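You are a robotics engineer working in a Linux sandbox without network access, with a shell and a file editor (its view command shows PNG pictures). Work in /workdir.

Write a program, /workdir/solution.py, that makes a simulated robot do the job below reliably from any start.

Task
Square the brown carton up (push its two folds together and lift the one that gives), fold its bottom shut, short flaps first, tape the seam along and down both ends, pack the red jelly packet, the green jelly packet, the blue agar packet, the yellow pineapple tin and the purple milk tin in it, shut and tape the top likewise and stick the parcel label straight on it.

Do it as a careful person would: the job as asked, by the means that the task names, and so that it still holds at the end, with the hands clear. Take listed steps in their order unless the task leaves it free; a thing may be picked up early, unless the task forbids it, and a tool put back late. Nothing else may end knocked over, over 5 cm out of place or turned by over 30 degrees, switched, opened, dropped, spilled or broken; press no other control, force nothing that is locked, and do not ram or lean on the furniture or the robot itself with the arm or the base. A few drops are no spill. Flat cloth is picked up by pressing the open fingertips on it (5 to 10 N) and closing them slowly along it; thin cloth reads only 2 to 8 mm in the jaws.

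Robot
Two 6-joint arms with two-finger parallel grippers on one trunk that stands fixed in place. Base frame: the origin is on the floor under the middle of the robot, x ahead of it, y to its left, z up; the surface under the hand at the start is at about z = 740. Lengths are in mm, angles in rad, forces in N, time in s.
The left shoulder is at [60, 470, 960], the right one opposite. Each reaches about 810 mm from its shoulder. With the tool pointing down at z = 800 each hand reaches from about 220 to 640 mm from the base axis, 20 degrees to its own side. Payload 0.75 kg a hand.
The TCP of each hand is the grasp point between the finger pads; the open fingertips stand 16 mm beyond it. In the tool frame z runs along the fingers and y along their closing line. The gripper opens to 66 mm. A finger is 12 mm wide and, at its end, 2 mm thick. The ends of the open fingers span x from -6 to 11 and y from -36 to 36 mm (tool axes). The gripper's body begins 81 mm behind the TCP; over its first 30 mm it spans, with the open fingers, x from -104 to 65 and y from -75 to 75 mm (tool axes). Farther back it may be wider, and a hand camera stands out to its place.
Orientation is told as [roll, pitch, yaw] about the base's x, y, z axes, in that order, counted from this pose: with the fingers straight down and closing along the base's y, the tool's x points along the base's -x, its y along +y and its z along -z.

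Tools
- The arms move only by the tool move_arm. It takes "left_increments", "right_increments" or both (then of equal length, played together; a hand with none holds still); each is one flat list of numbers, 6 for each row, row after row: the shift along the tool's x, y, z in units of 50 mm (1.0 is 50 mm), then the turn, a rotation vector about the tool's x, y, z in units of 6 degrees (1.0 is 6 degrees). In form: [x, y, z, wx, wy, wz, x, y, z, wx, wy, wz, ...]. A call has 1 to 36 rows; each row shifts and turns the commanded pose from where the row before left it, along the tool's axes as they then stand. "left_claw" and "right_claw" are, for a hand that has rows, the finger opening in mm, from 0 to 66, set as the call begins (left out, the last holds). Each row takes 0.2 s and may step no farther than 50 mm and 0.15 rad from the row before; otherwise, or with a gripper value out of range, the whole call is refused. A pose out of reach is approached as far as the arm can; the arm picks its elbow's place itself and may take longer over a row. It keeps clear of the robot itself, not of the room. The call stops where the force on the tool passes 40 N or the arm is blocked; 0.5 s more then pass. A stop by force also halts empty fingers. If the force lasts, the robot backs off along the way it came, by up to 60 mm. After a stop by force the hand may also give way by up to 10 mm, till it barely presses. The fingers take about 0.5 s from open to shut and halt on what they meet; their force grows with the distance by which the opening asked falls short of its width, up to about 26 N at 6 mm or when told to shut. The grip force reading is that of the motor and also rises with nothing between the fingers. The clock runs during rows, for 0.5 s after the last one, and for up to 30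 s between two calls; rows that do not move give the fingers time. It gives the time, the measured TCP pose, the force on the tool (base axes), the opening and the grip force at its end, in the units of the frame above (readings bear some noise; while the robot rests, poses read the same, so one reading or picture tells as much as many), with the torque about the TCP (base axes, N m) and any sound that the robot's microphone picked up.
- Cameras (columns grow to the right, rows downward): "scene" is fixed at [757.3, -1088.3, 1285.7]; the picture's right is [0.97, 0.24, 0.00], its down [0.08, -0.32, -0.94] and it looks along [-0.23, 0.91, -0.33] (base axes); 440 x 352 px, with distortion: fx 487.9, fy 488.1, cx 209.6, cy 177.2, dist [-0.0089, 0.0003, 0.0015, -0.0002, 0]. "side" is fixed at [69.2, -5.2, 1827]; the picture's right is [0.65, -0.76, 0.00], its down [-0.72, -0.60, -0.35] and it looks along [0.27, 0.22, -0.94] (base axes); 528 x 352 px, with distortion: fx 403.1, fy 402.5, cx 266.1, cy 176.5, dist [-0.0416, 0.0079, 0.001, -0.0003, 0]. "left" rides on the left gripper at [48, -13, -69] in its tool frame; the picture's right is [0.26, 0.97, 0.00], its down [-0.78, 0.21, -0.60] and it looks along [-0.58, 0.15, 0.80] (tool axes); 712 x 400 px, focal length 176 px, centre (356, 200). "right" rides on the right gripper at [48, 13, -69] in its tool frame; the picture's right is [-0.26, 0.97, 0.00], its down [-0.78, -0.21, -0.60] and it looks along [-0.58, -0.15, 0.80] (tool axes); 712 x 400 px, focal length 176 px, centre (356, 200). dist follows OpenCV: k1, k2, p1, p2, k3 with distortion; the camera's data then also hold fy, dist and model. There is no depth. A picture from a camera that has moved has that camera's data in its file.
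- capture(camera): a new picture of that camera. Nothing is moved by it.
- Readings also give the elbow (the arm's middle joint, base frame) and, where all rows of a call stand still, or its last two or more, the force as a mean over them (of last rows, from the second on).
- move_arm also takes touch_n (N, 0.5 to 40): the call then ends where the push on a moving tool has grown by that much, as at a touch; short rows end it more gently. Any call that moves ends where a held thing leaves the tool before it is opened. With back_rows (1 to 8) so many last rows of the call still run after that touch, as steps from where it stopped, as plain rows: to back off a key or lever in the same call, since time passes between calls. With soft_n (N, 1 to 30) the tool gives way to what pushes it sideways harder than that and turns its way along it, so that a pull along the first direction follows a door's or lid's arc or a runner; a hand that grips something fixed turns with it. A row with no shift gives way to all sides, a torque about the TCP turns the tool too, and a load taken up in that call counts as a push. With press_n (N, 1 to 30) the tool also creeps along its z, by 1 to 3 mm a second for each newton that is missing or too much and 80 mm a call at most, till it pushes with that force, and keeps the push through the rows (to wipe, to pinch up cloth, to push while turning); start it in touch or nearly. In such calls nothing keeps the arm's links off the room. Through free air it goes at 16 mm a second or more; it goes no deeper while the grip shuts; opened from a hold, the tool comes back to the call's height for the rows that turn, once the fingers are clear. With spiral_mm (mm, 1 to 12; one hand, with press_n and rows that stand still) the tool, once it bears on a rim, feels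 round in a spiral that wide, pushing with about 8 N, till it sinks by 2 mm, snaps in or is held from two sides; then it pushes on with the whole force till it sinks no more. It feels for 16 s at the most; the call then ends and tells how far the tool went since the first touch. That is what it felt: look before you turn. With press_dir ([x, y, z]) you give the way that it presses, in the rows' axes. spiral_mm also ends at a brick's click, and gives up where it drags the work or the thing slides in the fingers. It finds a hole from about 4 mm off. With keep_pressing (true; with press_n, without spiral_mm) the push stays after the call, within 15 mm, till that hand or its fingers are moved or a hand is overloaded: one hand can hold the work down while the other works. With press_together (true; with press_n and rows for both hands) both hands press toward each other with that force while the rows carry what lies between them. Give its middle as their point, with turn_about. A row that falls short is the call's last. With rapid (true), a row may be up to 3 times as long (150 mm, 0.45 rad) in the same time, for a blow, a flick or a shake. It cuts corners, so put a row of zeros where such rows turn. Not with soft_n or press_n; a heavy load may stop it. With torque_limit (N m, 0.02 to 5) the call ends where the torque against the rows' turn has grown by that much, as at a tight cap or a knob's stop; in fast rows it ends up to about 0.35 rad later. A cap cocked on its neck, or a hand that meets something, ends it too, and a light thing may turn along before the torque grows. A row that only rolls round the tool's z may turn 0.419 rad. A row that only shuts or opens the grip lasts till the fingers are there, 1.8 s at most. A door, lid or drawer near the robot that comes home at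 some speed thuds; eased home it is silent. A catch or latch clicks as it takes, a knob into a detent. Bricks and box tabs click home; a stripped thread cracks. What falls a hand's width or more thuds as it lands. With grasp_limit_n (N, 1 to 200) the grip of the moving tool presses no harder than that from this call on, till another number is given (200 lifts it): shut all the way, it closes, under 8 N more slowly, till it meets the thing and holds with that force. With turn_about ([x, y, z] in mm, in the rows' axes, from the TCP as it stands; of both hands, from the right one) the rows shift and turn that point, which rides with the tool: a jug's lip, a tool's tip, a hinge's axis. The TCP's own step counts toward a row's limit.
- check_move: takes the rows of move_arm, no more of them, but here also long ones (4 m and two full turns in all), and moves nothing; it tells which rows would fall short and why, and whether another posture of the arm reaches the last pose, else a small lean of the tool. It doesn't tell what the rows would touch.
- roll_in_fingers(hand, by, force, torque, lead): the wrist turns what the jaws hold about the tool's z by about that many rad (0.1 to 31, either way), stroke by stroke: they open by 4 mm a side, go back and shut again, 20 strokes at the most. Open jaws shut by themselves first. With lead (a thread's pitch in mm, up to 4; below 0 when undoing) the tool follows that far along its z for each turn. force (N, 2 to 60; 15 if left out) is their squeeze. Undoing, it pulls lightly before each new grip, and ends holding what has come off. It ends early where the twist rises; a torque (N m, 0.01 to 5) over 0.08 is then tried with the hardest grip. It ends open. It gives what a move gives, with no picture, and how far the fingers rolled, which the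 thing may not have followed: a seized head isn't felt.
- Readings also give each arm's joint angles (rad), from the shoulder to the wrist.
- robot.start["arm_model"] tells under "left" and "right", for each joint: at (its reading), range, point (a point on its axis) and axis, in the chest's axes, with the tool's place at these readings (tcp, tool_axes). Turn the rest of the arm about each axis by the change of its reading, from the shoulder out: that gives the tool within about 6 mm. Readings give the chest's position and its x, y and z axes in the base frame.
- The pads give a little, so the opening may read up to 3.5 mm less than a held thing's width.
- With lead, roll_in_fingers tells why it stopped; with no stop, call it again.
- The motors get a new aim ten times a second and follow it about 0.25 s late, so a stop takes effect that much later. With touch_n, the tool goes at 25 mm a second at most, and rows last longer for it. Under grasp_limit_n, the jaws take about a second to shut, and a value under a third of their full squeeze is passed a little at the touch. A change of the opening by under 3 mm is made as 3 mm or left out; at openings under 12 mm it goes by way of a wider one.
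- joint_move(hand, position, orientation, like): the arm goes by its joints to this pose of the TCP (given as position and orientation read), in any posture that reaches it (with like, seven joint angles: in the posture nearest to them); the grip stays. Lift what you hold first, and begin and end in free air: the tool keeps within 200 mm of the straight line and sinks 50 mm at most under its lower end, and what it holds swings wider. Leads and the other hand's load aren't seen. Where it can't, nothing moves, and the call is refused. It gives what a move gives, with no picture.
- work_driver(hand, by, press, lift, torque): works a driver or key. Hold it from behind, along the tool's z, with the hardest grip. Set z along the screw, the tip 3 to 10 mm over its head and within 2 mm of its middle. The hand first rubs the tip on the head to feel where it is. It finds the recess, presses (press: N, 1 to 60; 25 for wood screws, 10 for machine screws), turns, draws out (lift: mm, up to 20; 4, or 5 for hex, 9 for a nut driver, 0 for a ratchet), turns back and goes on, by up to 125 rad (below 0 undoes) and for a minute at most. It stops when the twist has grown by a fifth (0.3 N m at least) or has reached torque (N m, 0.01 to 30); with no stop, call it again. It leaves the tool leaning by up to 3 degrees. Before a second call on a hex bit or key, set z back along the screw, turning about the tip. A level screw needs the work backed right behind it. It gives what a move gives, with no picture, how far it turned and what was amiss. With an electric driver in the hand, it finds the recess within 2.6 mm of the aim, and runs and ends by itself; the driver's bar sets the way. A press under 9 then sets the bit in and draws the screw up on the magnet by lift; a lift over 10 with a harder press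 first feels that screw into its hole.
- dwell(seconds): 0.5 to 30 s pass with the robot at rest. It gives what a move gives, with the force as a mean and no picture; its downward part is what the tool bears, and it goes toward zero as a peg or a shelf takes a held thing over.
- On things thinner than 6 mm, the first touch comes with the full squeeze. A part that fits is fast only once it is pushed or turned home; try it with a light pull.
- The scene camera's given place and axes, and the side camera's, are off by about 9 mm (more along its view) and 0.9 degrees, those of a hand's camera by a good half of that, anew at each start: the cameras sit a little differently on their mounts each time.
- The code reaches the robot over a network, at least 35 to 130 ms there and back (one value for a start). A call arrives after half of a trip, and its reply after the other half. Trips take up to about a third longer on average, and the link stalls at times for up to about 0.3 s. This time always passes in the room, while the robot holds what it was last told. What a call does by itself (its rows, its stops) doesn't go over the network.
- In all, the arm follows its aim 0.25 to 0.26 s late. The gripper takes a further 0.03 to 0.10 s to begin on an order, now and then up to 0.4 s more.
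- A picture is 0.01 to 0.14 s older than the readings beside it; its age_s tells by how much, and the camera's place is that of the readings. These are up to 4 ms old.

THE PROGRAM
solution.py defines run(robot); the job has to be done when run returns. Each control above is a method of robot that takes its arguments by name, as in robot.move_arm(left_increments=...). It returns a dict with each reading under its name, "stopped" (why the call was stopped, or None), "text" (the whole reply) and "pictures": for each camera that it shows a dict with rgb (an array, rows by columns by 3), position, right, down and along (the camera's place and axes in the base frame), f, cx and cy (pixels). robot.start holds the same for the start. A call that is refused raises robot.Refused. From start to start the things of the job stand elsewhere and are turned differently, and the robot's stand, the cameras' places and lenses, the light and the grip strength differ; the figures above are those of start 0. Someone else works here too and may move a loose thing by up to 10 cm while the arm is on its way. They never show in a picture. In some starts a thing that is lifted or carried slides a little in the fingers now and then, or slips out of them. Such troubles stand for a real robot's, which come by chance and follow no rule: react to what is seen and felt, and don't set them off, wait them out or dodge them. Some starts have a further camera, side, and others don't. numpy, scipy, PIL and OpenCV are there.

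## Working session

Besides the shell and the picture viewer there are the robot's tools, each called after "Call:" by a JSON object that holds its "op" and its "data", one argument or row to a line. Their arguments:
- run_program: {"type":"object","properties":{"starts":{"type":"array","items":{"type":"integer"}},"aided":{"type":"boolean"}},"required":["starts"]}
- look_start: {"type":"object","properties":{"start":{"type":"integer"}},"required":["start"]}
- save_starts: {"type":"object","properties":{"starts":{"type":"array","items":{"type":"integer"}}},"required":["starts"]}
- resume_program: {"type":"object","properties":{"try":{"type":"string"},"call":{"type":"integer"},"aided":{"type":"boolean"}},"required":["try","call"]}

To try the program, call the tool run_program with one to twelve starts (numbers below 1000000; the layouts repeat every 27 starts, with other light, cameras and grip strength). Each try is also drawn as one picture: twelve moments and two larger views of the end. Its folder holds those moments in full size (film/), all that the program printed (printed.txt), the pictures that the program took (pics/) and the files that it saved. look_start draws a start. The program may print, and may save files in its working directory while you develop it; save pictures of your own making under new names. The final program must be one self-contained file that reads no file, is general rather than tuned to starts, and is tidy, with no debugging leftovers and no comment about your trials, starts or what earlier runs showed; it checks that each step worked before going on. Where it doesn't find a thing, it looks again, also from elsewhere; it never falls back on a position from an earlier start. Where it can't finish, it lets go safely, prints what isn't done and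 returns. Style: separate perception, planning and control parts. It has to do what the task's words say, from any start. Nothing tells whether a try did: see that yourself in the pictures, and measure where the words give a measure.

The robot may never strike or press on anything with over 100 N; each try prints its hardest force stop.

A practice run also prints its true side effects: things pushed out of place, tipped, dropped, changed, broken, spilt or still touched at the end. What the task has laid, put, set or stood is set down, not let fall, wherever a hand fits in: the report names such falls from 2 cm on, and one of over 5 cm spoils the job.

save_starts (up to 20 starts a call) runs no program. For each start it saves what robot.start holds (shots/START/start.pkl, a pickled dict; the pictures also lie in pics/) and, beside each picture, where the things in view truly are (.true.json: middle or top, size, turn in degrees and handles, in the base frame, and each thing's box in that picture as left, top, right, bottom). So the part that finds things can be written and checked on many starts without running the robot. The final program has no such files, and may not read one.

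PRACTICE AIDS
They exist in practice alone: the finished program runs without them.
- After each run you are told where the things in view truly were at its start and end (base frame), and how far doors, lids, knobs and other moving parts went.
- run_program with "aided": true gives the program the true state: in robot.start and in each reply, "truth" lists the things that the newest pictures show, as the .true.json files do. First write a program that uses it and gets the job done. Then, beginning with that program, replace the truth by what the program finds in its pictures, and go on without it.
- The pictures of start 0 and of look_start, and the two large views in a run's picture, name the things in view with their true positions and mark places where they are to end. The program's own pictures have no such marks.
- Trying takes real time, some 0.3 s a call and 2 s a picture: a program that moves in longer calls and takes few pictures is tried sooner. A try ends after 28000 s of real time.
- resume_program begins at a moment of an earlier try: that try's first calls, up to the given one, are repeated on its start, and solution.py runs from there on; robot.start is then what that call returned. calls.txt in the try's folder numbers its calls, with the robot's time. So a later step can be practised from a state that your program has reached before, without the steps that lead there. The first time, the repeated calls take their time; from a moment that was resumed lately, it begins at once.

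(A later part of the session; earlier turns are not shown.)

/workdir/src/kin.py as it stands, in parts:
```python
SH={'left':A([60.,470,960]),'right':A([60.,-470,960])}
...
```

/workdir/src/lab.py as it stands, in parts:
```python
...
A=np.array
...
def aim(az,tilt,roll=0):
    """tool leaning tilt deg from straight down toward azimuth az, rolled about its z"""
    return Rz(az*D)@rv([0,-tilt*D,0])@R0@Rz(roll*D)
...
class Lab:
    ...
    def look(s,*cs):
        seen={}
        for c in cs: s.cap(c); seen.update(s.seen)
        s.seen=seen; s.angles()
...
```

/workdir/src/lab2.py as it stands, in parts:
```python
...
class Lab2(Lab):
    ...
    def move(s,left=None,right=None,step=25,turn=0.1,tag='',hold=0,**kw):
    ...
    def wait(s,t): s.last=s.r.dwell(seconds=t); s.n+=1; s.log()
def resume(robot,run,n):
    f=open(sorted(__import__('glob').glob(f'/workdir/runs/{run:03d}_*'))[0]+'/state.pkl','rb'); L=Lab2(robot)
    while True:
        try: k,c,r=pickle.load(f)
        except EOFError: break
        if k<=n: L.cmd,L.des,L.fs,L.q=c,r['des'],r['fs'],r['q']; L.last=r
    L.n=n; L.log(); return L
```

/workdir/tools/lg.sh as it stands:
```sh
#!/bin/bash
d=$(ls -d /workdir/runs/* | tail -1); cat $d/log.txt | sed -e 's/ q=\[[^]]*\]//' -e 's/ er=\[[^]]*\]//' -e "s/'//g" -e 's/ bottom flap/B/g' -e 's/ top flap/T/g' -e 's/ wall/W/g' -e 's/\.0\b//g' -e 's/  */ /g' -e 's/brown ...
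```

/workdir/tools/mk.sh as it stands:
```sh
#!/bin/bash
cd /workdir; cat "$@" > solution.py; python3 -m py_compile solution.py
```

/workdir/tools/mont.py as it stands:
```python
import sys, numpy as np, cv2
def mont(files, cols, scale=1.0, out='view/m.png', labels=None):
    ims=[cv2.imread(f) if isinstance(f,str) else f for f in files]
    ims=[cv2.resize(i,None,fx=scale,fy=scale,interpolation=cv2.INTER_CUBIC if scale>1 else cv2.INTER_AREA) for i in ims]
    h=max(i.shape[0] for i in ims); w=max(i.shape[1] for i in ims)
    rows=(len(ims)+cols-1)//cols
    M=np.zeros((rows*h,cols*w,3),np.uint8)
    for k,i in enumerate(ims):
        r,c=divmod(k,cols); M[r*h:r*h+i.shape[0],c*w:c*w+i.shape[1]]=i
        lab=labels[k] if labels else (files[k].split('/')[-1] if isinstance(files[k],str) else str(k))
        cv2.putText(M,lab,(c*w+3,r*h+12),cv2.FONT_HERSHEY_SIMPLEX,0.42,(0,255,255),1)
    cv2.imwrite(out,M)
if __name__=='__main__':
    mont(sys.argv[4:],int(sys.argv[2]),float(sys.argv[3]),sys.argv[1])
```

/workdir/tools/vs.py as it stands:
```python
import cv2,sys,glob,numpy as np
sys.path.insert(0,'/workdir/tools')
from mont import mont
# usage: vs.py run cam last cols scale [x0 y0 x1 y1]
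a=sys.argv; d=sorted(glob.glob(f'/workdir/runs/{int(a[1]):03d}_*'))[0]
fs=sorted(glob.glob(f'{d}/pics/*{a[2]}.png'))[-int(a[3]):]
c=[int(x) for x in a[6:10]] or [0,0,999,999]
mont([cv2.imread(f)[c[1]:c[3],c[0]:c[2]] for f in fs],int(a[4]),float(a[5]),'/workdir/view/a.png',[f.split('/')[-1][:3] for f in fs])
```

Call:
{"op": "resume_program", "data": {
  "try": "022_start7",
  "call": 1,
  "aided": true
}}

```text
start 7: the program ran to its end; ended at 30 s after 22 calls; force stops 0; side effects: none; picture: runs/023_start7/film.png
truly, at the start (base frame, mm): brown carton middle [440.0, -13.0, 742.0], turned -96.0 degrees; red jelly packet middle [299.0, 198.0, 755.0], turned -99.0 degrees; brown carton inside top [401.0, -9.0, 818.0], turned -96.0 degrees; green jelly packet middle [414.0, 221.0, 755.0], turned -92.0 degrees; blue agar packet middle [407.0, 323.0, 752.0], turned -88.0 degrees; yellow pineapple tin middle [320.0, 332.0, 758.0], turned -97.0 degrees; purple milk tin middle [369.0, -496.0, 757.0], turned -90.0 degrees; parcel label middle [583.0, 287.0, 815.0], turned -105.0 degrees; brown carton back bottom flap middle [341.0, -153.0, 751.0], turned to 0.0 degrees (shut 90.0, open 0.0); brown carton front bottom flap middle [357.0, -4.0, 742.0], turned to 0.0 degrees (shut 90.0, open 0.0); brown carton left bottom flap middle [364.0, 26.0, 748.0], turned to 0.0 degrees (shut 90.0, open 0.0); brown carton back wall middle [425.0, -162.0, 751.0], turned to 178.0 degrees (shut 90.0, open 0.0); brown carton right bottom flap middle [342.0, -183.0, 744.0], turned to -0.0 degrees (shut 90.0, open 0.0); brown carton left wall middle [444.0, 17.0, 748.0], turned to 2.0 degrees (shut 90.0, open 0.0); brown carton right wall middle [421.0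, -192.0, 744.0], turned to 2.0 degrees (shut 90.0, open 0.0); brown carton back top flap middle [508.0, -171.0, 751.0], turned to 0.0 degrees (shut 90.0, open 0.0)
truly, at the end (base frame, mm): red jelly packet middle [299.0, 198.0, 755.0], turned -99.0 degrees; brown carton inside top [401.0, -9.0, 818.0], turned -96.0 degrees; green jelly packet middle [414.0, 221.0, 755.0], turned -92.0 degrees; blue agar packet middle [407.0, 323.0, 752.0], turned -88.0 degrees; yellow pineapple tin middle [320.0, 332.0, 758.0], turned -97.0 degrees; purple milk tin middle [369.0, -496.0, 757.0], turned -90.0 degrees; parcel label middle [583.0, 287.0, 815.0], turned -105.0 degrees; brown carton left bottom flap middle [364.0, 26.0, 748.0], turned to 0.0 degrees (shut 90.0, open 0.0); brown carton back bottom flap middle [341.0, -153.0, 751.0], turned to 0.0 degrees (shut 90.0, open 0.0); brown carton front bottom flap middle [357.0, -4.0, 742.0], turned to 0.0 degrees (shut 90.0, open 0.0); brown carton left wall middle [444.0, 17.0, 748.0], turned to 2.0 degrees (shut 90.0, open 0.0); brown carton right bottom flap middle [342.0, -183.0, 744.0], turned to -0.0 degrees (shut 90.0, open 0.0); brown carton back wall middle [425.0, -162.0, 751.0], turned to 178.0 degrees (shut 90.0, open 0.0); brown carton right wall middle [421.0, -192.0, 744.0], turned to 2.0 degrees (shut 90.0, open 0.0); brown carton left top flap middle [523.0, 9.0, 748.0], turned to 0.0 degrees (shut 90.0, open 0.0); brown carton front top flap middle [524.0, -22.0, 742.0], turned to 0.0 degrees (shut 90.0, open 0.0)
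truly, parts that move: brown carton back bottom flap turns from 90 (shut) to 0 (open) degrees: 0 at the start, 0 to 0 on the way, 0 at the end; brown carton front bottom flap turns from 90 (shut) to 0 (open) degrees: 0 at the start, 0 to 0 on the way, 0 at the end; brown carton left bottom flap turns from 90 (shut) to 0 (open) degrees: 0 at the start, 0 to 0 on the way, 0 at the end; brown carton back wall turns from 90 (shut) to 0 (open) degrees: 178 at the start, 178 to 178 on the way, 178 at the end; brown carton right bottom flap turns from 90 (shut) to 0 (open) degrees: -0 at the start, -0 to -0 on the way, -0 at the end; brown carton left wall turns from 90 (shut) to 0 (open) degrees: 2 at the start, 2 to 2 on the way, 2 at the end; brown carton right wall turns from 90 (shut) to 0 (open) degrees: 2 at the start, 2 to 2 on the way, 2 at the end; brown carton back top flap turns from 90 (shut) to 0 (open) degrees: 0 at the start, 0 to 0 on the way, 0 at the end
```

```bash
cd /workdir; tools/lg.sh; head -5 runs/022_start7/calls.txt | cut -c1-150; tail -3 runs/022_start7/calls.txt | cut -c1-150
```

```text
 !! [right hand out of reach, approached as far as the arm can: row 6 (row 6: the arm is stretched; short by 11 mm and 0.087 rad)]
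#54 l p=[403 125 894] e=[75.2 -2.2 64. ] F=[10 -6 -3] g=40/0 
#54 r p=[356 -25 971] e=[ 46.6 56.6 140.5] F=[-4 -5 1] g=40/0 
#55 l p=[399 111 884] e=[ 48.9 -14.8 65.6] F=[-2 2 2] g=40/0 
#55 r p=[337 -85 822] e=[ 5.2 -1.4 3.5] F=[0 1 2] g=40/0 
#56 l p=[399 110 883] e=[ 49.1 -15. 65.4] F=[-2 3 3] g=0/10 
#56 r p=[336 -86 821] e=[ 4.8 -2.5 2.6] F=[0 0 2] g=0/0 
 {rightW: 2} [(C, [440, -13, 742], -96, 0)]
 !! ik right [ 401.2 -109.6 978. ] [0.7 1. 0.2 0.4 2.3 0.8]
 !! [left hand out of reach, approached as far as the arm can: row 9 (row 9: the arm is stretched; short by 10 mm and 0.052 rad)]
#58 l p=[412 39 961] e=[ 29.7 -60.4 -16.6] F=[ 3 -5 0] g=0/10 
#58 r p=[337 -97 930] e=[-64.6 12.9 -48.2] F=[ 1 1 -4] g=0/0 
 {rightW: 2} [(C, [440, -13, 742], -96, 0)]
 !! ik left [410.4 43.5 961.4] None
 !! ik right [ 401.2 -109.6 976.8] [0.7 1. 0.3 0.4 2.3 0.8]
 !! [left hand out of reach, approached as far as the arm can: row 2 (row 2: the arm is stretched; short by 3 mm and 0.087 rad)]
#60 l p=[407 44 964] e=[ 24.6 -56.1 3.5] F=[-4 4 0] g=0/10 
#60 r p=[338 -97 932] e=[-63.1 12.8 -29.5] F=[ 0 -1 -2] g=0/0 
 {rightW: 2} [(C, [440, -13, 742], -96, 0)]
 !! ik left [405.4 48.2 964.4] None
 !! [left hand out of reach, approached as far as the arm can: row 2 (row 2: the arm is stretched; short by 3 mm and 0.087 rad)]
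#62 l p=[405 49 964] e=[ 22. -50.3 0.7] F=[-3 3 1] g=20/0 
#62 r p=[339 -97 932] e=[-62.6 12.6 -31.3] F=[ 0 -1 -2] g=20/0 
 {rightW: 2} [(C, [440, -13, 742], -96, 0)]
#64 l p=[384 100 970] e=[0.7 0.1 6.5] F=[ 6 -10 0] g=20/0 
#64 r p=[340 -92 942] e=[-61.4 17.4 -20.5] F=[1 0 2] g=20/0 
 {rightW: 2} [(C, [440, -13, 742], -96, 0)]
#66 l p=[384 101 970] e=[1. 1.3 6.8] F=[ 6 -10 0] g=0/10 
#66 r p=[339 -93 941] e=[-62.2 17. -22. ] F=[-1 -4 2] g=0/10 
 {rightW: 2} [(C, [440, -13, 742], -96, 0)]
#68 l p=[360 92 968] e=[2. 1.2 6.7] F=[ 2 -1 3] g=0/10 
#68 r p=[380 -85 987] e=[-82.6 5.8 26.1] F=[ 0 1 -1] g=0/10 
 {rightW: 2} [(C, [440, -13, 742], -96, 0)]
#70 l p=[358 92 966] e=[0.6 1.5 2.9] F=[-1 2 0] g=30/0 
#70 r p=[375 -83 988] e=[-87.1 8.3 24.6] F=[ 1 4 -3] g=30/0 
 {rightW: 2} [(C, [440, -13, 742], -96, 0)]
#72 l p=[ 358 92 1014] e=[0.6 1.5 5.8] F=[ 1 -1 -5] g=30/0 
#72 r p=[ 320 -78 1015] e=[-142.3 13.2 6.6] F=[ 1 8 -4] g=30/0 
 {rightW: 2} [(C, [440, -13, 742], -96, 0)]
1 2.1 s joint_move
2 4.4 s joint_move
3 6.0 s move_arm
4 7.2 s move_arm
5 8.6 s move_arm
81 82.0 s capture
82 82.1 s capture
83 82.2 s capture
```

Call:
{"op": "resume_program", "data": {
  "try": "022_start7",
  "call": 53,
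  "aided": true
}}

```text
start 7: the program ran to its end; ended at 81 s after 22 calls; force stops 0; side effects: none; picture: runs/024_start7/film.png
truly, at the start (base frame, mm): brown carton middle [440.0, -13.0, 742.0], turned -96.0 degrees; red jelly packet middle [299.0, 198.0, 755.0], turned -99.0 degrees; brown carton inside top [401.0, -9.0, 818.0], turned -96.0 degrees; green jelly packet middle [414.0, 221.0, 755.0], turned -92.0 degrees; blue agar packet middle [407.0, 323.0, 752.0], turned -88.0 degrees; yellow pineapple tin middle [320.0, 332.0, 758.0], turned -97.0 degrees; purple milk tin middle [369.0, -496.0, 757.0], turned -90.0 degrees; parcel label middle [583.0, 287.0, 815.0], turned -105.0 degrees; brown carton back bottom flap middle [341.0, -153.0, 751.0], turned to 0.0 degrees (shut 90.0, open 0.0); brown carton front bottom flap middle [357.0, -4.0, 742.0], turned to 0.0 degrees (shut 90.0, open 0.0); brown carton left bottom flap middle [364.0, 26.0, 748.0], turned to 0.0 degrees (shut 90.0, open 0.0); brown carton back wall middle [425.0, -162.0, 751.0], turned to 178.0 degrees (shut 90.0, open 0.0); brown carton right bottom flap middle [342.0, -183.0, 744.0], turned to -0.0 degrees (shut 90.0, open 0.0); brown carton left wall middle [444.0, 17.0, 748.0], turned to 2.0 degrees (shut 90.0, open 0.0); brown carton right wall middle [421.0, -192.0, 744.0], turned to 2.0 degrees (shut 90.0, open 0.0); brown carton back top flap middle [508.0, -171.0, 751.0], turned to 0.0 degrees (shut 90.0, open 0.0)
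truly, at the end (base frame, mm): brown carton middle [349.0, -36.0, 861.0], turned -60.0 degrees; red jelly packet middle [299.0, 198.0, 755.0], turned -99.0 degrees; brown carton inside top [416.0, 1.0, 901.0], turned -60.0 degrees; green jelly packet middle [414.0, 221.0, 755.0], turned -92.0 degrees; blue agar packet middle [407.0, 323.0, 752.0], turned -88.0 degrees; yellow pineapple tin middle [320.0, 332.0, 758.0], turned -97.0 degrees; purple milk tin middle [369.0, -496.0, 757.0], turned -90.0 degrees; parcel label middle [583.0, 287.0, 815.0], turned -105.0 degrees; brown carton left bottom flap middle [363.0, 95.0, 941.0], turned to 1.1 degrees (shut 90.0, open 0.0); brown carton right bottom flap middle [467.0, -89.0, 941.0], turned to 1.5 degrees (shut 90.0, open 0.0); brown carton front bottom flap middle [349.0, -36.0, 945.0], turned to 0.2 degrees (shut 90.0, open 0.0); brown carton left wall middle [362.0, 96.0, 861.0], turned to 91.2 degrees (shut 90.0, open 0.0); brown carton back bottom flap middle [481.0, 42.0, 945.0], turned to 0.0 degrees (shut 90.0, open 0.0); brown carton right wall middle [468.0, -90.0, 861.0], turned to 91.2 degrees (shut 90.0, open 0.0); brown carton back wall middle [481.0, 42.0, 861.0], turned to 88.8 degrees (shut 90.0, open 0.0); brown carton left top flap middle [362.0, 96.0, 782.0], turned to 0.0 degrees (shut 90.0, open 0.0)
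truly, parts that move: brown carton back bottom flap turns from 90 (shut) to 0 (open) degrees: 0 at the start, 0 to 0 on the way, 0 at the end; brown carton front bottom flap turns from 90 (shut) to 0 (open) degrees: 0 at the start, 0 to 0.2 on the way, 0.2 at the end; brown carton left bottom flap turns from 90 (shut) to 0 (open) degrees: 0 at the start, -1 to 3 on the way, 1.1 at the end; brown carton back wall turns from 90 (shut) to 0 (open) degrees: 178 at the start, 88.5 to 178 on the way, 88.8 at the end; brown carton right bottom flap turns from 90 (shut) to 0 (open) degrees: -0 at the start, -0.3 to 2.8 on the way, 1.5 at the end; brown carton left wall turns from 90 (shut) to 0 (open) degrees: 2 at the start, 2 to 91.5 on the way, 91.2 at the end; brown carton right wall turns from 90 (shut) to 0 (open) degrees: 2 at the start, 2 to 91.5 on the way, 91.2 at the end; brown carton back top flap turns from 90 (shut) to 0 (open) degrees: 0 at the start, 0 to 0 on the way, 0 at the end
```

```bash
cd /workdir; tools/lg.sh; python3 tools/vs.py 24 scene 9 5 0.9 60 0 380 260
```

```text
#54 l p=[326 128 829] e=[-2. 0.1 -1.6] F=[-2 5 3] g=40/0 
#54 r p=[309 -82 830] e=[-0.5 -0.5 -0.9] F=[-1 -6 2] g=40/0 
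#55 l p=[349 125 816] e=[-1. -0.3 -1.5] F=[-3 4 4] g=40/0 
#55 r p=[331 -84 818] e=[-0.4 0.1 0.5] F=[-2 -6 4] g=40/0 
#56 l p=[351 127 815] e=[ 1.2 1.2 -2.7] F=[-2 4 3] g=3/11 
#56 r p=[333 -84 818] e=[1.9 0.2 0.2] F=[-2 -6 4] g=3/11 
 {leftB: 3, rightW: 90.2} [(C, [445, 17, 742], -95, 0)]
 !! ik right [ 401.2 -109.6 978. ] [0.7 1. 0.2 0.4 2.3 0.8]
#58 l p=[384 102 974] e=[ 1.1 2.2 -4. ] F=[-14 11 -5] g=3/12 
#58 r p=[ 401 -112 972] e=[-0.6 -2.8 -6.2] F=[-11 -10 -1] g=3/12 
 {leftB: -1, rightB: 2.8, rightW: 90.6} [(C, [317, -6, 868], -86, 90)]
 !! ik right [ 401.2 -109.6 973.8] [0.7 1. 0.3 0.4 2.2 0.8]
#60 l p=[385 103 962] e=[2.6 3.7 1.4] F=[ 14 -10 5] g=3/13 
#60 r p=[ 401 -112 972] e=[-0.4 -2.3 10.7] F=[13 10 8] g=3/11 
 {leftB: 2, rightW: 91.1} [(C, [319, -7, 861], -86, 90)]
#62 l p=[384 102 962] e=[ 0.9 1.9 -1. ] F=[11 -9 2] g=20/0 
#62 r p=[ 400 -112 971] e=[-0.7 -2.1 8.1] F=[-11 -9 -2] g=20/0 
 {leftB: 1.4, rightW: 91.1} [(C, [319, -7, 861], -86, 90)]
#64 l p=[383 99 962] e=[ 0.2 -0.5 -1. ] F=[ 6 -10 0] g=20/0 
#64 r p=[ 400 -110 964] e=[-1.5 -0.1 0.7] F=[6 9 0] g=20/0 
 {leftB: 1.4, rightW: 91.1} [(C, [319, -7, 861], -86, 90)]
#66 l p=[384 102 962] e=[ 1.1 1.9 -0.8] F=[ 5 -8 1] g=3/12 
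#66 r p=[ 402 -113 964] e=[ 1. -3.2 0.9] F=[4 6 0] g=3/12 
 {leftB: 1, rightB: 1.3, rightW: 91.5} [(C, [321, -10, 862], -86, 90)]
#68 l p=[358 91 962] e=[0.6 0.1 0.9] F=[ 1 -2 8] g=3/12 
#68 r p=[464 -95 964] e=[ 1.4 -3.9 2.7] F=[ 2 -1 3] g=3/11 
 {leftB: 1.1, rightB: 1.5, rightW: 91.2} [(C, [349, -36, 861], -60, 90)]
#70 l p=[358 92 962] e=[ 0. 0.7 -1.4] F=[-4 5 -1] g=30/0 
#70 r p=[462 -92 965] e=[-0.4 -1.6 1.8] F=[-5 -5 -2] g=30/0 
 {leftB: 1.1, rightB: 1.5, rightW: 91.2} [(C, [349, -36, 861], -60, 90)]
#72 l p=[ 357 91 1007] e=[-0.9 -0.2 -1. ] F=[ 0 -1 -4] g=30/0 
#72 r p=[ 462 -92 1012] e=[-0.4 -0.6 4. ] F=[ 2 1 -4] g=30/0 
 {leftB: 1.1, rightB: 1.5, rightW: 91.2} [(C, [349, -36, 861], -60, 90)]
```

View /workdir/view/a.png

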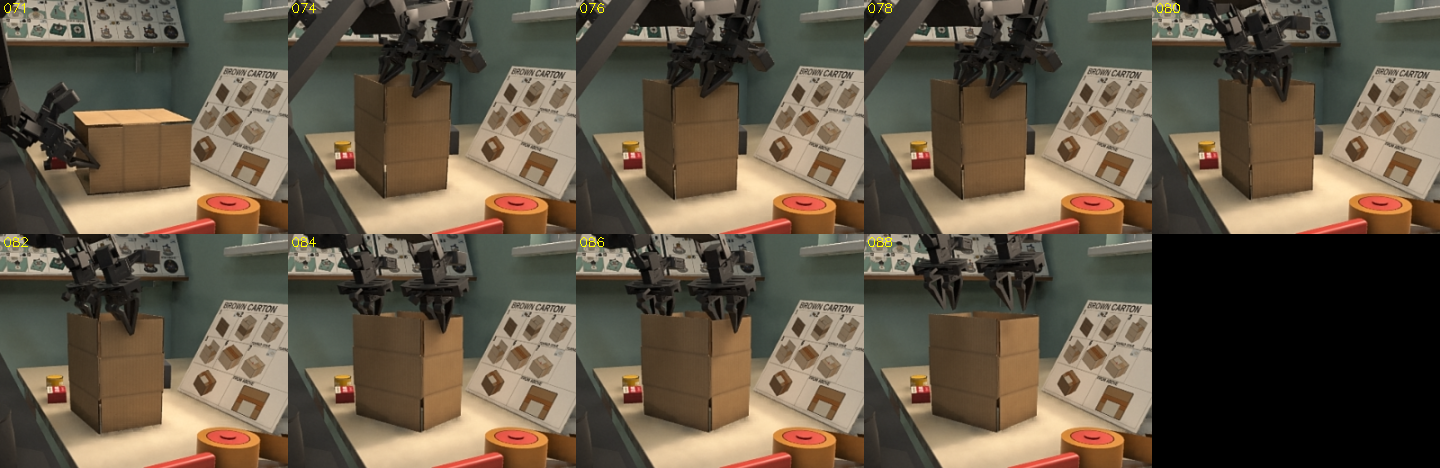

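```bash
cd /workdir; cat > exp/f1.py <<'E'
Z=A([0,0,1.])
def box(yaw): U=A([np.cos(yaw*D),np.sin(yaw*D),0]); return U,np.cross(Z,U)
def path(P): return {h:[p[h] for p in P] for h in SH}
def run(robot):
    L=resume(robot,24,72); yaw=-60; U,V=box(yaw); C=A([415,3,0.])
    def ft(u,z,tilt):
        o={}
        for h,s in (('left',1),('right',-1)):
            R=aim(yaw+90-90*s,tilt); o[h]=(C-s*u*U+z*Z-R@A([0,0,16]),R)
        return o
    up={h:(L.des[h][0]+Z*15,L.des[h][1]) for h in SH}
    L.move(**path([up,ft(135,1005,25),ft(130,955,30)]),left_claw=30,right_claw=30); L.look('scene')
    for ph,r in ((30,52),(60,48),(90,42),(115,36),(135,32)):
        L.move(**ft(107-r*np.sin(ph*D)+5*np.cos(ph*D),903+r*np.cos(ph*D)+5*np.sin(ph*D),30),step=8,tag=str(ph)); L.look('scene')
    L.move(**ft(100,950,30),step=6); L.look('scene')
    L.move(**ft(110,1000,25),step=10); L.look('scene','left','right')
    L.wait(10); L.look('scene')
E
tools/mk.sh src/lab.py src/kin.py src/lab2.py exp/f1.py
```

```text
(no output)
```

Call:
{"op": "resume_program", "data": {
  "try": "024_start7",
  "call": 72,
  "aided": true
}}

```text
start 7: the program ran to its end; ended at 109 s after 20 calls; force stops 0; side effects: none; picture: runs/025_start7/film.png
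truly, at the start (base frame, mm): brown carton middle [440.0, -13.0, 742.0], turned -96.0 degrees; red jelly packet middle [299.0, 198.0, 755.0], turned -99.0 degrees; brown carton inside top [401.0, -9.0, 818.0], turned -96.0 degrees; green jelly packet middle [414.0, 221.0, 755.0], turned -92.0 degrees; blue agar packet middle [407.0, 323.0, 752.0], turned -88.0 degrees; yellow pineapple tin middle [320.0, 332.0, 758.0], turned -97.0 degrees; purple milk tin middle [369.0, -496.0, 757.0], turned -90.0 degrees; parcel label middle [583.0, 287.0, 815.0], turned -105.0 degrees; brown carton back bottom flap middle [341.0, -153.0, 751.0], turned to 0.0 degrees (shut 90.0, open 0.0); brown carton front bottom flap middle [357.0, -4.0, 742.0], turned to 0.0 degrees (shut 90.0, open 0.0); brown carton left bottom flap middle [364.0, 26.0, 748.0], turned to 0.0 degrees (shut 90.0, open 0.0); brown carton back wall middle [425.0, -162.0, 751.0], turned to 178.0 degrees (shut 90.0, open 0.0); brown carton right bottom flap middle [342.0, -183.0, 744.0], turned to -0.0 degrees (shut 90.0, open 0.0); brown carton left wall middle [444.0, 17.0, 748.0], turned to 2.0 degrees (shut 90.0, open 0.0); brown carton right wall middle [421.0, -192.0, 744.0], turned to 2.0 degrees (shut 90.0, open 0.0); brown carton back top flap middle [508.0, -171.0, 751.0], turned to 0.0 degrees (shut 90.0, open 0.0)
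truly, at the end (base frame, mm): brown carton middle [347.0, -40.0, 861.0], turned -59.0 degrees; red jelly packet middle [299.0, 198.0, 755.0], turned -99.0 degrees; brown carton inside top [413.0, -1.0, 901.0], turned -59.0 degrees; green jelly packet middle [414.0, 221.0, 755.0], turned -92.0 degrees; blue agar packet middle [407.0, 323.0, 752.0], turned -88.0 degrees; yellow pineapple tin middle [320.0, 332.0, 758.0], turned -97.0 degrees; purple milk tin middle [369.0, -496.0, 757.0], turned -90.0 degrees; parcel label middle [583.0, 287.0, 815.0], turned -105.0 degrees; brown carton right bottom flap middle [449.0, -63.0, 921.0], turned to 61.6 degrees (shut 90.0, open 0.0); brown carton left bottom flap middle [376.0, 64.0, 920.0], turned to 63.6 degrees (shut 90.0, open 0.0); brown carton front bottom flap middle [347.0, -40.0, 945.0], turned to -1.0 degrees (shut 90.0, open 0.0); brown carton back bottom flap middle [478.0, 42.0, 945.0], turned to 0.0 degrees (shut 90.0, open 0.0); brown carton right wall middle [467.0, -91.0, 861.0], turned to 91.3 degrees (shut 90.0, open 0.0); brown carton left wall middle [358.0, 93.0, 861.0], turned to 91.3 degrees (shut 90.0, open 0.0); brown carton back wall middle [478.0, 42.0, 861.0], turned to 88.7 degrees (shut 90.0, open 0.0); brown carton right top flap middle [467.0, -91.0, 782.0], turned to -0.0 degrees (shut 90.0, open 0.0)
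truly, parts that move: brown carton back bottom flap turns from 90 (shut) to 0 (open) degrees: 0 at the start, 0 to 0 on the way, 0 at the end; brown carton front bottom flap turns from 90 (shut) to 0 (open) degrees: 0 at the start, -1 to 0.2 on the way, -1 at the end; brown carton left bottom flap turns from 90 (shut) to 0 (open) degrees: 0 at the start, -1 to 123.2 on the way, 63.6 at the end; brown carton back wall turns from 90 (shut) to 0 (open) degrees: 178 at the start, 88.4 to 178 on the way, 88.7 at the end; brown carton right bottom flap turns from 90 (shut) to 0 (open) degrees: -0 at the start, -0.3 to 119.7 on the way, 61.6 at the end; brown carton left wall turns from 90 (shut) to 0 (open) degrees: 2 at the start, 2 to 91.6 on the way, 91.3 at the end; brown carton right wall turns from 90 (shut) to 0 (open) degrees: 2 at the start, 2 to 91.6 on the way, 91.3 at the end; brown carton back top flap turns from 90 (shut) to 0 (open) degrees: 0 at the start, 0 to 0 on the way, 0 at the end
```

```bash
cd /workdir; tools/lg.sh; python3 tools/vs.py 25 scene 9 5 0.9 60 0 380 260
```

```text
#73 l p=[346 122 970] e=[-0.5 -0.6 0.6] F=[ 0 -1 4] g=30/0 
#73 r p=[ 481 -116 972] e=[-3.2 0.4 3.1] F=[14 8 0] g=30/0 
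 {leftB: 1.1, rightB: 1.5, rightW: 91.2} [(C, [349, -36, 861], -60, 90)]
#75 30 l p=[370 88 963] e=[ 1.9 4. -1. ] F=[-8 10 0] g=30/0 
#75 30 r p=[474 -96 966] e=[ 12.6 -17.9 1.6] F=[ -5 -10 1] g=30/0 
 {leftB: 19.5, rightB: 14.1, rightW: 88} [(C, [350, -39, 861], -60, 90)]
#77 60 l p=[379 70 948] e=[1.7 1.3 3. ] F=[-6 8 3] g=30/0 
#77 60 r p=[469 -79 950] e=[ 15.8 -15.9 4.7] F=[ 4 -4 6] g=30/0 
 {leftB: 48.5, rightB: 43.1, rightW: 88} [(C, [350, -40, 861], -60, 90)]
#79 90 l p=[381 62 932] e=[ 2.5 -3.9 9.6] F=[ 4 -3 8] g=30/0 
#79 90 r p=[461 -68 930] e=[ 9.9 -8.1 8.2] F=[ 3 -2 8] g=30/0 
 {leftB: 76, rightB: 80.9, rightW: 88} [(C, [349, -40, 861], -60, 90)]
#81 115 l p=[377 68 914] e=[ 2.5 -4.3 8.1] F=[ 2 -2 8] g=30/0 
#81 115 r p=[453 -62 915] e=[-2.3 4.1 8.8] F=[1 2 7] g=30/0 
 {leftB: 108.9, rightB: 106.4, rightW: 91.6} [(C, [347, -41, 861], -60, 90)]
#83 135 l p=[373 74 908] e=[ 2. -5.9 10.7] F=[ 7 -9 5] g=30/0 
#83 135 r p=[451 -64 906] e=[-8. 10.1 8.1] F=[0 3 7] g=30/0 
 {leftB: 123.2, rightB: 119.7, rightW: 91.6} [(C, [347, -41, 861], -60, 90)]
#85 l p=[360 96 962] e=[-0.6 -0.6 -2.1] F=[ 0 0 -5] g=30/0 
#85 r p=[468 -90 968] e=[-1.3 0.6 3.9] F=[ 2 2 -4] g=30/0 
 {frontB: -1, leftB: 63.6, rightB: 61.6, rightW: 91.3} [(C, [347, -40, 861], -59, 90)]
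#87 l p=[ 357 105 1013] e=[ 0.6 0.9 -1.4] F=[ 1 0 -5] g=30/0 
#87 r p=[ 471 -98 1015] e=[-2.3 0. 0.7] F=[-12 -7 -4] g=30/0 
 {frontB: -1, leftB: 63.6, rightB: 61.6, rightW: 91.3} [(C, [347, -40, 861], -59, 90)]
 {frontB: -1, leftB: 63.6, rightB: 61.6, rightW: 91.3} [(C, [347, -40, 861], -59, 90)]
```

View /workdir/view/a.png

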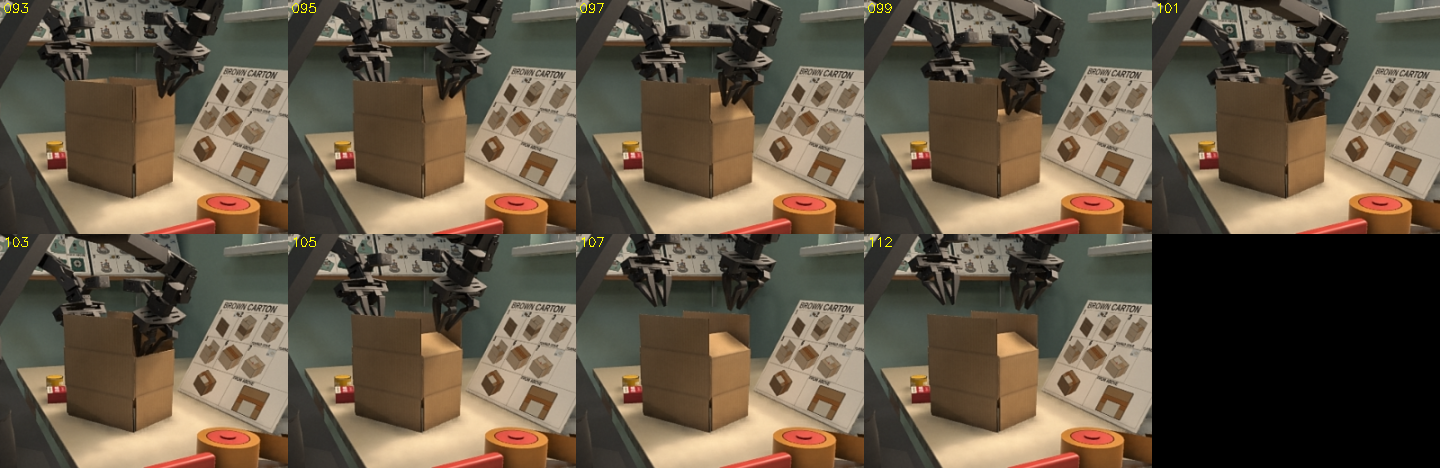

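```bash
cd /workdir; cat > exp/f2.py <<'E'
Z=A([0,0,1.])
def box(yaw): U=A([np.cos(yaw*D),np.sin(yaw*D),0]); return U,np.cross(Z,U)
def path(P): return {h:[p[h] for p in P] for h in SH}
def run(robot):
    L=resume(robot,25,87); yaw=-59; U,V=box(yaw); C=A([413,1,0.])
    def tip(u,v,z,az,tilt): R=aim(az,tilt); return (C+u*U+v*V+z*Z-R@A([0,0,16]),R)
    lt=lambda v,z,t=35:tip(-20,v,z,-115,t)
    rt=lambda v,z,t=30:tip(60,v,z,40,t)
    L.move(left=[lt(110,1010),lt(110,960)],right=[rt(-110,1010),rt(-110,960)],left_claw=20,right_claw=20); L.look('scene')
    for ph in (15,30,45,60,75,90,97):
        r=52; v=76.5-r*np.sin(ph*D)+7*np.cos(ph*D); z=906+r*np.cos(ph*D)+7*np.sin(ph*D)
        L.move(left=lt(v,z),right=rt(-v,z),step=8,tag=str(ph)); L.look('scene')
    L.look('left','right')
E
tools/mk.sh src/lab.py src/kin.py src/lab2.py exp/f2.py
```

```text
(no output)
```

Call:
{"op": "resume_program", "data": {
  "try": "025_start7",
  "call": 87,
  "aided": true
}}

```text
start 7: the program ran to its end; ended at 111 s after 18 calls; force stops 0; side effects: pc carton back is still touched; pc carton back bottom is still touched; pc carton front bottom is still touched; picture: runs/026_start7/film.png
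truly, at the start (base frame, mm): brown carton middle [440.0, -13.0, 742.0], turned -96.0 degrees; red jelly packet middle [299.0, 198.0, 755.0], turned -99.0 degrees; brown carton inside top [401.0, -9.0, 818.0], turned -96.0 degrees; green jelly packet middle [414.0, 221.0, 755.0], turned -92.0 degrees; blue agar packet middle [407.0, 323.0, 752.0], turned -88.0 degrees; yellow pineapple tin middle [320.0, 332.0, 758.0], turned -97.0 degrees; purple milk tin middle [369.0, -496.0, 757.0], turned -90.0 degrees; parcel label middle [583.0, 287.0, 815.0], turned -105.0 degrees; brown carton back bottom flap middle [341.0, -153.0, 751.0], turned to 0.0 degrees (shut 90.0, open 0.0); brown carton front bottom flap middle [357.0, -4.0, 742.0], turned to 0.0 degrees (shut 90.0, open 0.0); brown carton left bottom flap middle [364.0, 26.0, 748.0], turned to 0.0 degrees (shut 90.0, open 0.0); brown carton back wall middle [425.0, -162.0, 751.0], turned to 178.0 degrees (shut 90.0, open 0.0); brown carton right bottom flap middle [342.0, -183.0, 744.0], turned to -0.0 degrees (shut 90.0, open 0.0); brown carton left wall middle [444.0, 17.0, 748.0], turned to 2.0 degrees (shut 90.0, open 0.0); brown carton right wall middle [421.0, -192.0, 744.0], turned to 2.0 degrees (shut 90.0, open 0.0); brown carton back top flap middle [508.0, -171.0, 751.0], turned to 0.0 degrees (shut 90.0, open 0.0)
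truly, at the end (base frame, mm): brown carton middle [425.0, -63.0, 861.0], turned -19.0 degrees; red jelly packet middle [299.0, 198.0, 755.0], turned -99.0 degrees; brown carton inside top [450.0, 9.0, 901.0], turned -19.0 degrees; green jelly packet middle [414.0, 221.0, 755.0], turned -92.0 degrees; blue agar packet middle [407.0, 323.0, 752.0], turned -88.0 degrees; yellow pineapple tin middle [320.0, 332.0, 758.0], turned -97.0 degrees; purple milk tin middle [369.0, -496.0, 757.0], turned -90.0 degrees; parcel label middle [583.0, 287.0, 815.0], turned -105.0 degrees; brown carton front bottom flap middle [426.0, -60.0, 945.0], turned to 5.7 degrees (shut 90.0, open 0.0); brown carton back bottom flap middle [475.0, 81.0, 945.0], turned to 1.7 degrees (shut 90.0, open 0.0); brown carton back wall middle [475.0, 82.0, 861.0], turned to 90.2 degrees (shut 90.0, open 0.0); brown carton right bottom flap middle [519.0, -15.0, 921.0], turned to 61.7 degrees (shut 90.0, open 0.0); brown carton left bottom flap middle [382.0, 33.0, 920.0], turned to 63.6 degrees (shut 90.0, open 0.0); brown carton back top flap middle [475.0, 80.0, 778.0], turned to 2.5 degrees (shut 90.0, open 0.0); brown carton left wall middle [349.0, 44.0, 861.0], turned to 89.8 degrees (shut 90.0, open 0.0); brown carton right wall middle [551.0, -26.0, 861.0], turned to 89.8 degrees (shut 90.0, open 0.0)
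truly, parts that move: brown carton back bottom flap turns from 90 (shut) to 0 (open) degrees: 0 at the start, 0 to 5.4 on the way, 1.7 at the end; brown carton front bottom flap turns from 90 (shut) to 0 (open) degrees: 0 at the start, -1 to 5.7 on the way, 5.7 at the end; brown carton left bottom flap turns from 90 (shut) to 0 (open) degrees: 0 at the start, 0 to 123.2 on the way, 63.6 at the end; brown carton back wall turns from 90 (shut) to 0 (open) degrees: 178 at the start, 88.4 to 178 on the way, 90.2 at the end; brown carton right bottom flap turns from 90 (shut) to 0 (open) degrees: -0 at the start, -0 to 119.7 on the way, 61.7 at the end; brown carton left wall turns from 90 (shut) to 0 (open) degrees: 2 at the start, 2 to 91.6 on the way, 89.8 at the end; brown carton right wall turns from 90 (shut) to 0 (open) degrees: 2 at the start, 2 to 91.6 on the way, 89.8 at the end; brown carton back top flap turns from 90 (shut) to 0 (open) degrees: 0 at the start, 0 to 3.5 on the way, 2.5 at the end
```

```bash
cd /workdir; tools/lg.sh; python3 tools/vs.py 26 scene 8 4 0.9 60 0 380 260
```

```text
 !! ik left [ 500.9 83.1 1023.1] None
#88 l p=[498 83 973] e=[-2.6 0.1 -0. ] F=[ 18 -11 2] g=19/0 
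#88 r p=[ 343 -111 975] e=[-0.7 1.1 1.3] F=[0 0 3] g=20/0 
 {frontB: -1, leftB: 63.6, rightB: 61.6, rightW: 91.3} [(C, [347, -40, 861], -59, 90)]
#90 15 l p=[469 67 971] e=[ 2.8 4.8 -0.1] F=[ 16 -10 2] g=19/0 
#90 15 r p=[376 -91 973] e=[-2.1 0.1 1.2] F=[-5 -7 -1] g=20/0 
 {backB: 1.2, frontB: 1.2, leftB: 63.6, rightB: 61.6, rightW: 87.6} [(C, [369, -67, 861], -38, 90)]
#92 30 l p=[467 69 968] e=[11.7 13.7 0.7] F=[15 -4 0] g=19/0 
#92 30 r p=[388 -87 969] e=[-1.4 -2.4 1. ] F=[ -8 -11 0] g=20/0 
 {backB: 5.3, frontB: 5.7, leftB: 63.6, rightB: 61.6, rightW: 89.8} [(C, [385, -72, 861], -32, 90)]
#94 45 l p=[471 78 960] e=[26.2 28.1 -0.4] F=[20 0 1] g=19/0 
#94 45 r p=[402 -85 964] e=[ 2.7 -6. 2.9] F=[-11 -15 3] g=20/0 
 {backB: 5.4, frontB: 5.7, leftB: 63.6, rightB: 61.6, rightW: 89.8} [(C, [401, -69, 861], -27, 90)]
#96 60 l p=[474 84 950] e=[37.1 39.4 -0.8] F=[19 4 2] g=19/0 
#96 60 r p=[413 -83 955] e=[ 4.9 -9.8 3.5] F=[-12 -18 6] g=19/0 
 {backB: 5.4, backT: 2.4, frontB: 5.7, leftB: 63.6, rightB: 61.7, rightW: 89.8} [(C, [410, -66, 861], -24, 90)]
#98 75 l p=[476 90 938] e=[45.1 48.6 -1.6] F=[19 8 2] g=19/0 
#98 75 r p=[426 -84 946] e=[ 12.7 -13.9 6. ] F=[ -8 -16 9] g=19/0 
 {backB: 5.4, backT: 2.6, frontB: 5.7, leftB: 63.6, rightB: 61.7, rightW: 89.8} [(C, [422, -65, 861], -20, 90)]
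#100 90 l p=[477 92 928] e=[49. 53. 1.4] F=[ 8 15 6] g=19/0 
#100 90 r p=[431 -86 931] e=[ 14.3 -17.3 4. ] F=[ -4 -13 10] g=19/0 
 {backB: 5.3, backT: 3.4, frontB: 5.7, leftB: 63.6, rightB: 61.7, rightW: 89.8} [(C, [425, -64, 861], -19, 90)]
#102 97 l p=[477 93 918] e=[49.6 54.3 -2. ] F=[ 8 16 8] g=19/0 
#102 97 r p=[432 -84 930] e=[ 14.5 -16.5 9.9] F=[ -7 -14 16] g=19/0 
 {backB: 1.7, backT: 2.5, frontB: 5.7, leftB: 63.6, rightB: 61.7, rightW: 89.8} [(C, [425, -63, 861], -19, 90)]
 {backB: 1.7, backT: 2.5, frontB: 5.7, leftB: 63.6, rightB: 61.7, rightW: 89.8} [(C, [425, -63, 861], -19, 90)]
```

View /workdir/view/a.png

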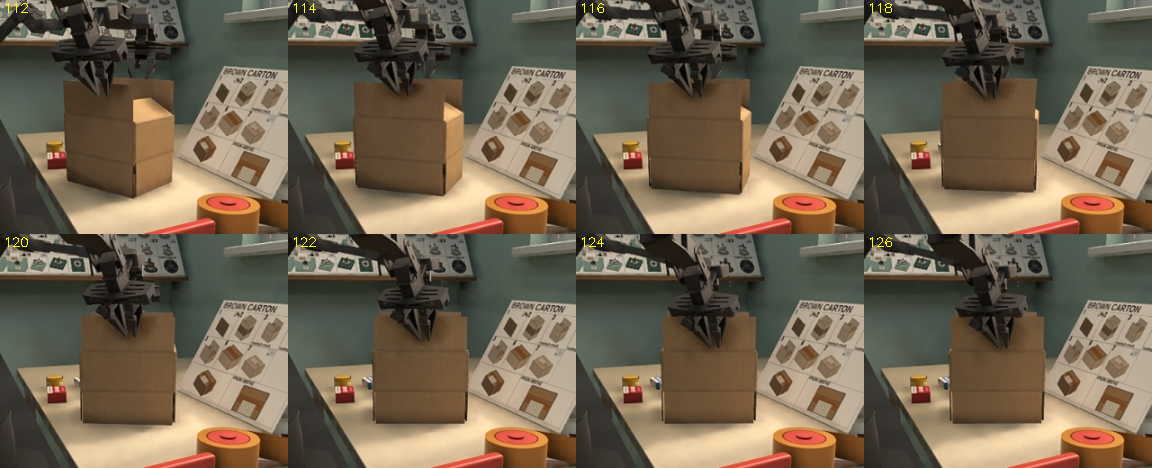

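```bash
cd /workdir; cat > exp/f3.py <<'E'
Z=A([0,0,1.])
def box(yaw): U=A([np.cos(yaw*D),np.sin(yaw*D),0]); return U,np.cross(Z,U)
def path(P): return {h:[p[h] for p in P] for h in SH}
def run(robot):
    L=resume(robot,25,87); yaw=-59; U,V=box(yaw); C=A([413,1,0.])
    def ft(u,z,tilt):
        o={}
        for h,s in (('left',1),('right',-1)):
            R=aim(yaw+90-90*s,tilt); o[h]=(C-s*u*U+z*Z-R@A([11,0,16]),R)
        return o
    L.move(**path([ft(90,975,17),ft(85,935,17)]),left_claw=20,right_claw=20); L.look('scene')
    for u,z,w in ((85,880,0),(85,880,8),(88,872,0),(93,866,0),(99,862,0)):
        L.move(**path([ft(85,890,17),ft(u,z,17)]),step=8,tag=f'{u},{z}'); L.look('scene')
        if w: L.wait(w); L.look('scene')
        L.move(**ft(85,935,17),step=12,tag='up'); L.look('scene')
    L.look('left','right')
E
tools/mk.sh src/lab.py src/kin.py src/lab2.py exp/f3.py
```

```text
(no output)
```

Call:
{"op": "resume_program", "data": {
  "try": "025_start7",
  "call": 87,
  "aided": true
}}

```text
start 7: the program ran to its end; ended at 131 s after 26 calls; force stops 0; side effects: none; picture: runs/027_start7/film.png
truly, at the start (base frame, mm): brown carton middle [440.0, -13.0, 742.0], turned -96.0 degrees; red jelly packet middle [299.0, 198.0, 755.0], turned -99.0 degrees; brown carton inside top [401.0, -9.0, 818.0], turned -96.0 degrees; green jelly packet middle [414.0, 221.0, 755.0], turned -92.0 degrees; blue agar packet middle [407.0, 323.0, 752.0], turned -88.0 degrees; yellow pineapple tin middle [320.0, 332.0, 758.0], turned -97.0 degrees; purple milk tin middle [369.0, -496.0, 757.0], turned -90.0 degrees; parcel label middle [583.0, 287.0, 815.0], turned -105.0 degrees; brown carton back bottom flap middle [341.0, -153.0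, 751.0], turned to 0.0 degrees (shut 90.0, open 0.0); brown carton front bottom flap middle [357.0, -4.0, 742.0], turned to 0.0 degrees (shut 90.0, open 0.0); brown carton left bottom flap middle [364.0, 26.0, 748.0], turned to 0.0 degrees (shut 90.0, open 0.0); brown carton back wall middle [425.0, -162.0, 751.0], turned to 178.0 degrees (shut 90.0, open 0.0); brown carton right bottom flap middle [342.0, -183.0, 744.0], turned to -0.0 degrees (shut 90.0, open 0.0); brown carton left wall middle [444.0, 17.0, 748.0], turned to 2.0 degrees (shut 90.0, open 0.0); brown carton right wall middle [421.0, -192.0, 744.0], turned to 2.0 degrees (shut 90.0, open 0.0); brown carton back top flap middle [508.0, -171.0, 751.0], turned to 0.0 degrees (shut 90.0, open 0.0)
truly, at the end (base frame, mm): brown carton middle [344.0, -39.0, 861.0], turned -60.0 degrees; red jelly packet middle [299.0, 198.0, 755.0], turned -99.0 degrees; brown carton inside top [410.0, 0.0, 901.0], turned -60.0 degrees; green jelly packet middle [414.0, 221.0, 755.0], turned -92.0 degrees; blue agar packet middle [407.0, 323.0, 752.0], turned -88.0 degrees; yellow pineapple tin middle [320.0, 332.0, 758.0], turned -97.0 degrees; purple milk tin middle [369.0, -496.0, 757.0], turned -90.0 degrees; parcel label middle [583.0, 287.0, 815.0], turned -105.0 degrees; brown carton right bottom flap middle [443.0, -59.0, 912.0], turned to 76.3 degrees (shut 90.0, open 0.0); brown carton left bottom flap middle [375.0, 62.0, 906.0], turned to 86.4 degrees (shut 90.0, open 0.0); brown carton left wall middle [355.0, 94.0, 861.0], turned to 91.9 degrees (shut 90.0, open 0.0); brown carton right wall middle [463.0, -90.0, 861.0], turned to 91.9 degrees (shut 90.0, open 0.0); brown carton back bottom flap middle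 [474.0, 44.0, 945.0], turned to -0.9 degrees (shut 90.0, open 0.0); brown carton front bottom flap middle [343.0, -39.0, 945.0], turned to -1.5 degrees (shut 90.0, open 0.0); brown carton back wall middle [474.0, 43.0, 861.0], turned to 88.1 degrees (shut 90.0, open 0.0); brown carton left top flap middle [355.0, 94.0, 782.0], turned to -0.0 degrees (shut 90.0, open 0.0)
truly, parts that move: brown carton back bottom flap turns from 90 (shut) to 0 (open) degrees: 0 at the start, -0.9 to 0 on the way, -0.9 at the end; brown carton front bottom flap turns from 90 (shut) to 0 (open) degrees: 0 at the start, -1.8 to 0 on the way, -1.5 at the end; brown carton left bottom flap turns from 90 (shut) to 0 (open) degrees: 0 at the start, 0 to 151.4 on the way, 86.4 at the end; brown carton back wall turns from 90 (shut) to 0 (open) degrees: 178 at the start, 88.1 to 178 on the way, 88.1 at the end; brown carton right bottom flap turns from 90 (shut) to 0 (open) degrees: -0 at the start, -0 to 147.1 on the way, 76.3 at the end; brown carton left wall turns from 90 (shut) to 0 (open) degrees: 2 at the start, 2 to 91.9 on the way, 91.9 at the end; brown carton right wall turns from 90 (shut) to 0 (open) degrees: 2 at the start, 2 to 91.9 on the way, 91.9 at the end; brown carton back top flap turns from 90 (shut) to 0 (open) degrees: 0 at the start, 0 to 0 on the way, 0 at the end
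```

```bash
cd /workdir; tools/lg.sh | grep -v ' up '; python3 tools/vs.py 27 scene 6 6 0.7 60 0 380 260
```

```text
#88 l p=[371 69 953] e=[-0.8 -0.3 -0.3] F=[ 0 -1 4] g=19/0 
#88 r p=[452 -67 956] e=[-1.5 0.2 2.4] F=[14 12 1] g=20/0 
 {frontB: -1, leftB: 63.6, rightB: 61.6, rightW: 91.3} [(C, [347, -40, 861], -59, 90)]
#90 85,880 l p=[373 65 904] e=[ 0.9 -4.1 5.5] F=[ 2 -5 7] g=19/0 
#90 85,880 r p=[453 -64 915] e=[-0.7 3. 16.2] F=[ 4 1 20] g=20/1 
 {frontB: -1.4, leftB: 125.5, rightB: 107.9, rightW: 91.2} [(C, [349, -39, 861], -59, 90)]
 {frontB: -1.5, leftB: 67.4, rightB: 61.6, rightW: 91.4} [(C, [348, -39, 861], -59, 90)]
#94 85,880 l p=[373 65 904] e=[ 0.6 -4.1 5.2] F=[ 4 -3 6] g=19/0 
#94 85,880 r p=[453 -63 915] e=[-1.2 3.8 16.1] F=[ 4 3 20] g=20/1 
 {frontB: -1.6, leftB: 125.3, rightB: 107.8, rightW: 91.2} [(C, [349, -38, 861], -59, 90)]
 {frontB: -1.7, leftB: 129, rightB: 107.7, rightW: 91.2} [(C, [349, -38, 861], -59, 90)]
 {frontB: -1.5, leftB: 77, rightB: 61.6, rightW: 91.2} [(C, [347, -38, 861], -59, 90)]
#100 88,872 l p=[371 67 894] e=[ 0.1 -4.1 4. ] F=[ 3 -3 7] g=19/0 
#100 88,872 r p=[454 -63 915] e=[-1.4 6. 24.8] F=[ 6 3 26] g=20/1 
 {frontB: -1.6, leftB: 139.6, rightB: 106.9, rightW: 91.1} [(C, [348, -38, 861], -59, 90)]
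 {frontB: -1.5, leftB: 79.9, rightB: 61.6, rightW: 91.2} [(C, [347, -38, 861], -59, 90)]
#104 93,866 l p=[369 72 888] e=[ 0.8 -4.1 3.1] F=[ 3 -4 5] g=19/0 
#104 93,866 r p=[455 -64 916] e=[-2.8 9.7 31.6] F=[ 6 4 32] g=20/1 
 {frontB: -1.7, leftB: 151.4, rightB: 106.5, rightW: 91.1} [(C, [349, -38, 861], -59, 90)]
 {frontB: -1.5, leftB: 84.1, rightB: 61.6, rightW: 91.3} [(C, [346, -39, 861], -59, 90)]
#108 99,862 l p=[366 73 890] e=[ 1.3 -8.1 9.6] F=[ 4 -7 8] g=19/0 
#108 99,862 r p=[450 -66 885] e=[-11.5 12.7 4.4] F=[0 4 5] g=20/0 
 {frontB: -1.8, leftB: 151.2, rightB: 147.1, rightW: 91.6} [(C, [344, -40, 861], -60, 90)]
 {frontB: -1.5, leftB: 86.4, rightB: 76.3, rightW: 91.9} [(C, [344, -39, 861], -60, 90)]
 {frontB: -1.5, leftB: 86.4, rightB: 76.3, rightW: 91.9} [(C, [344, -39, 861], -60, 90)]
```

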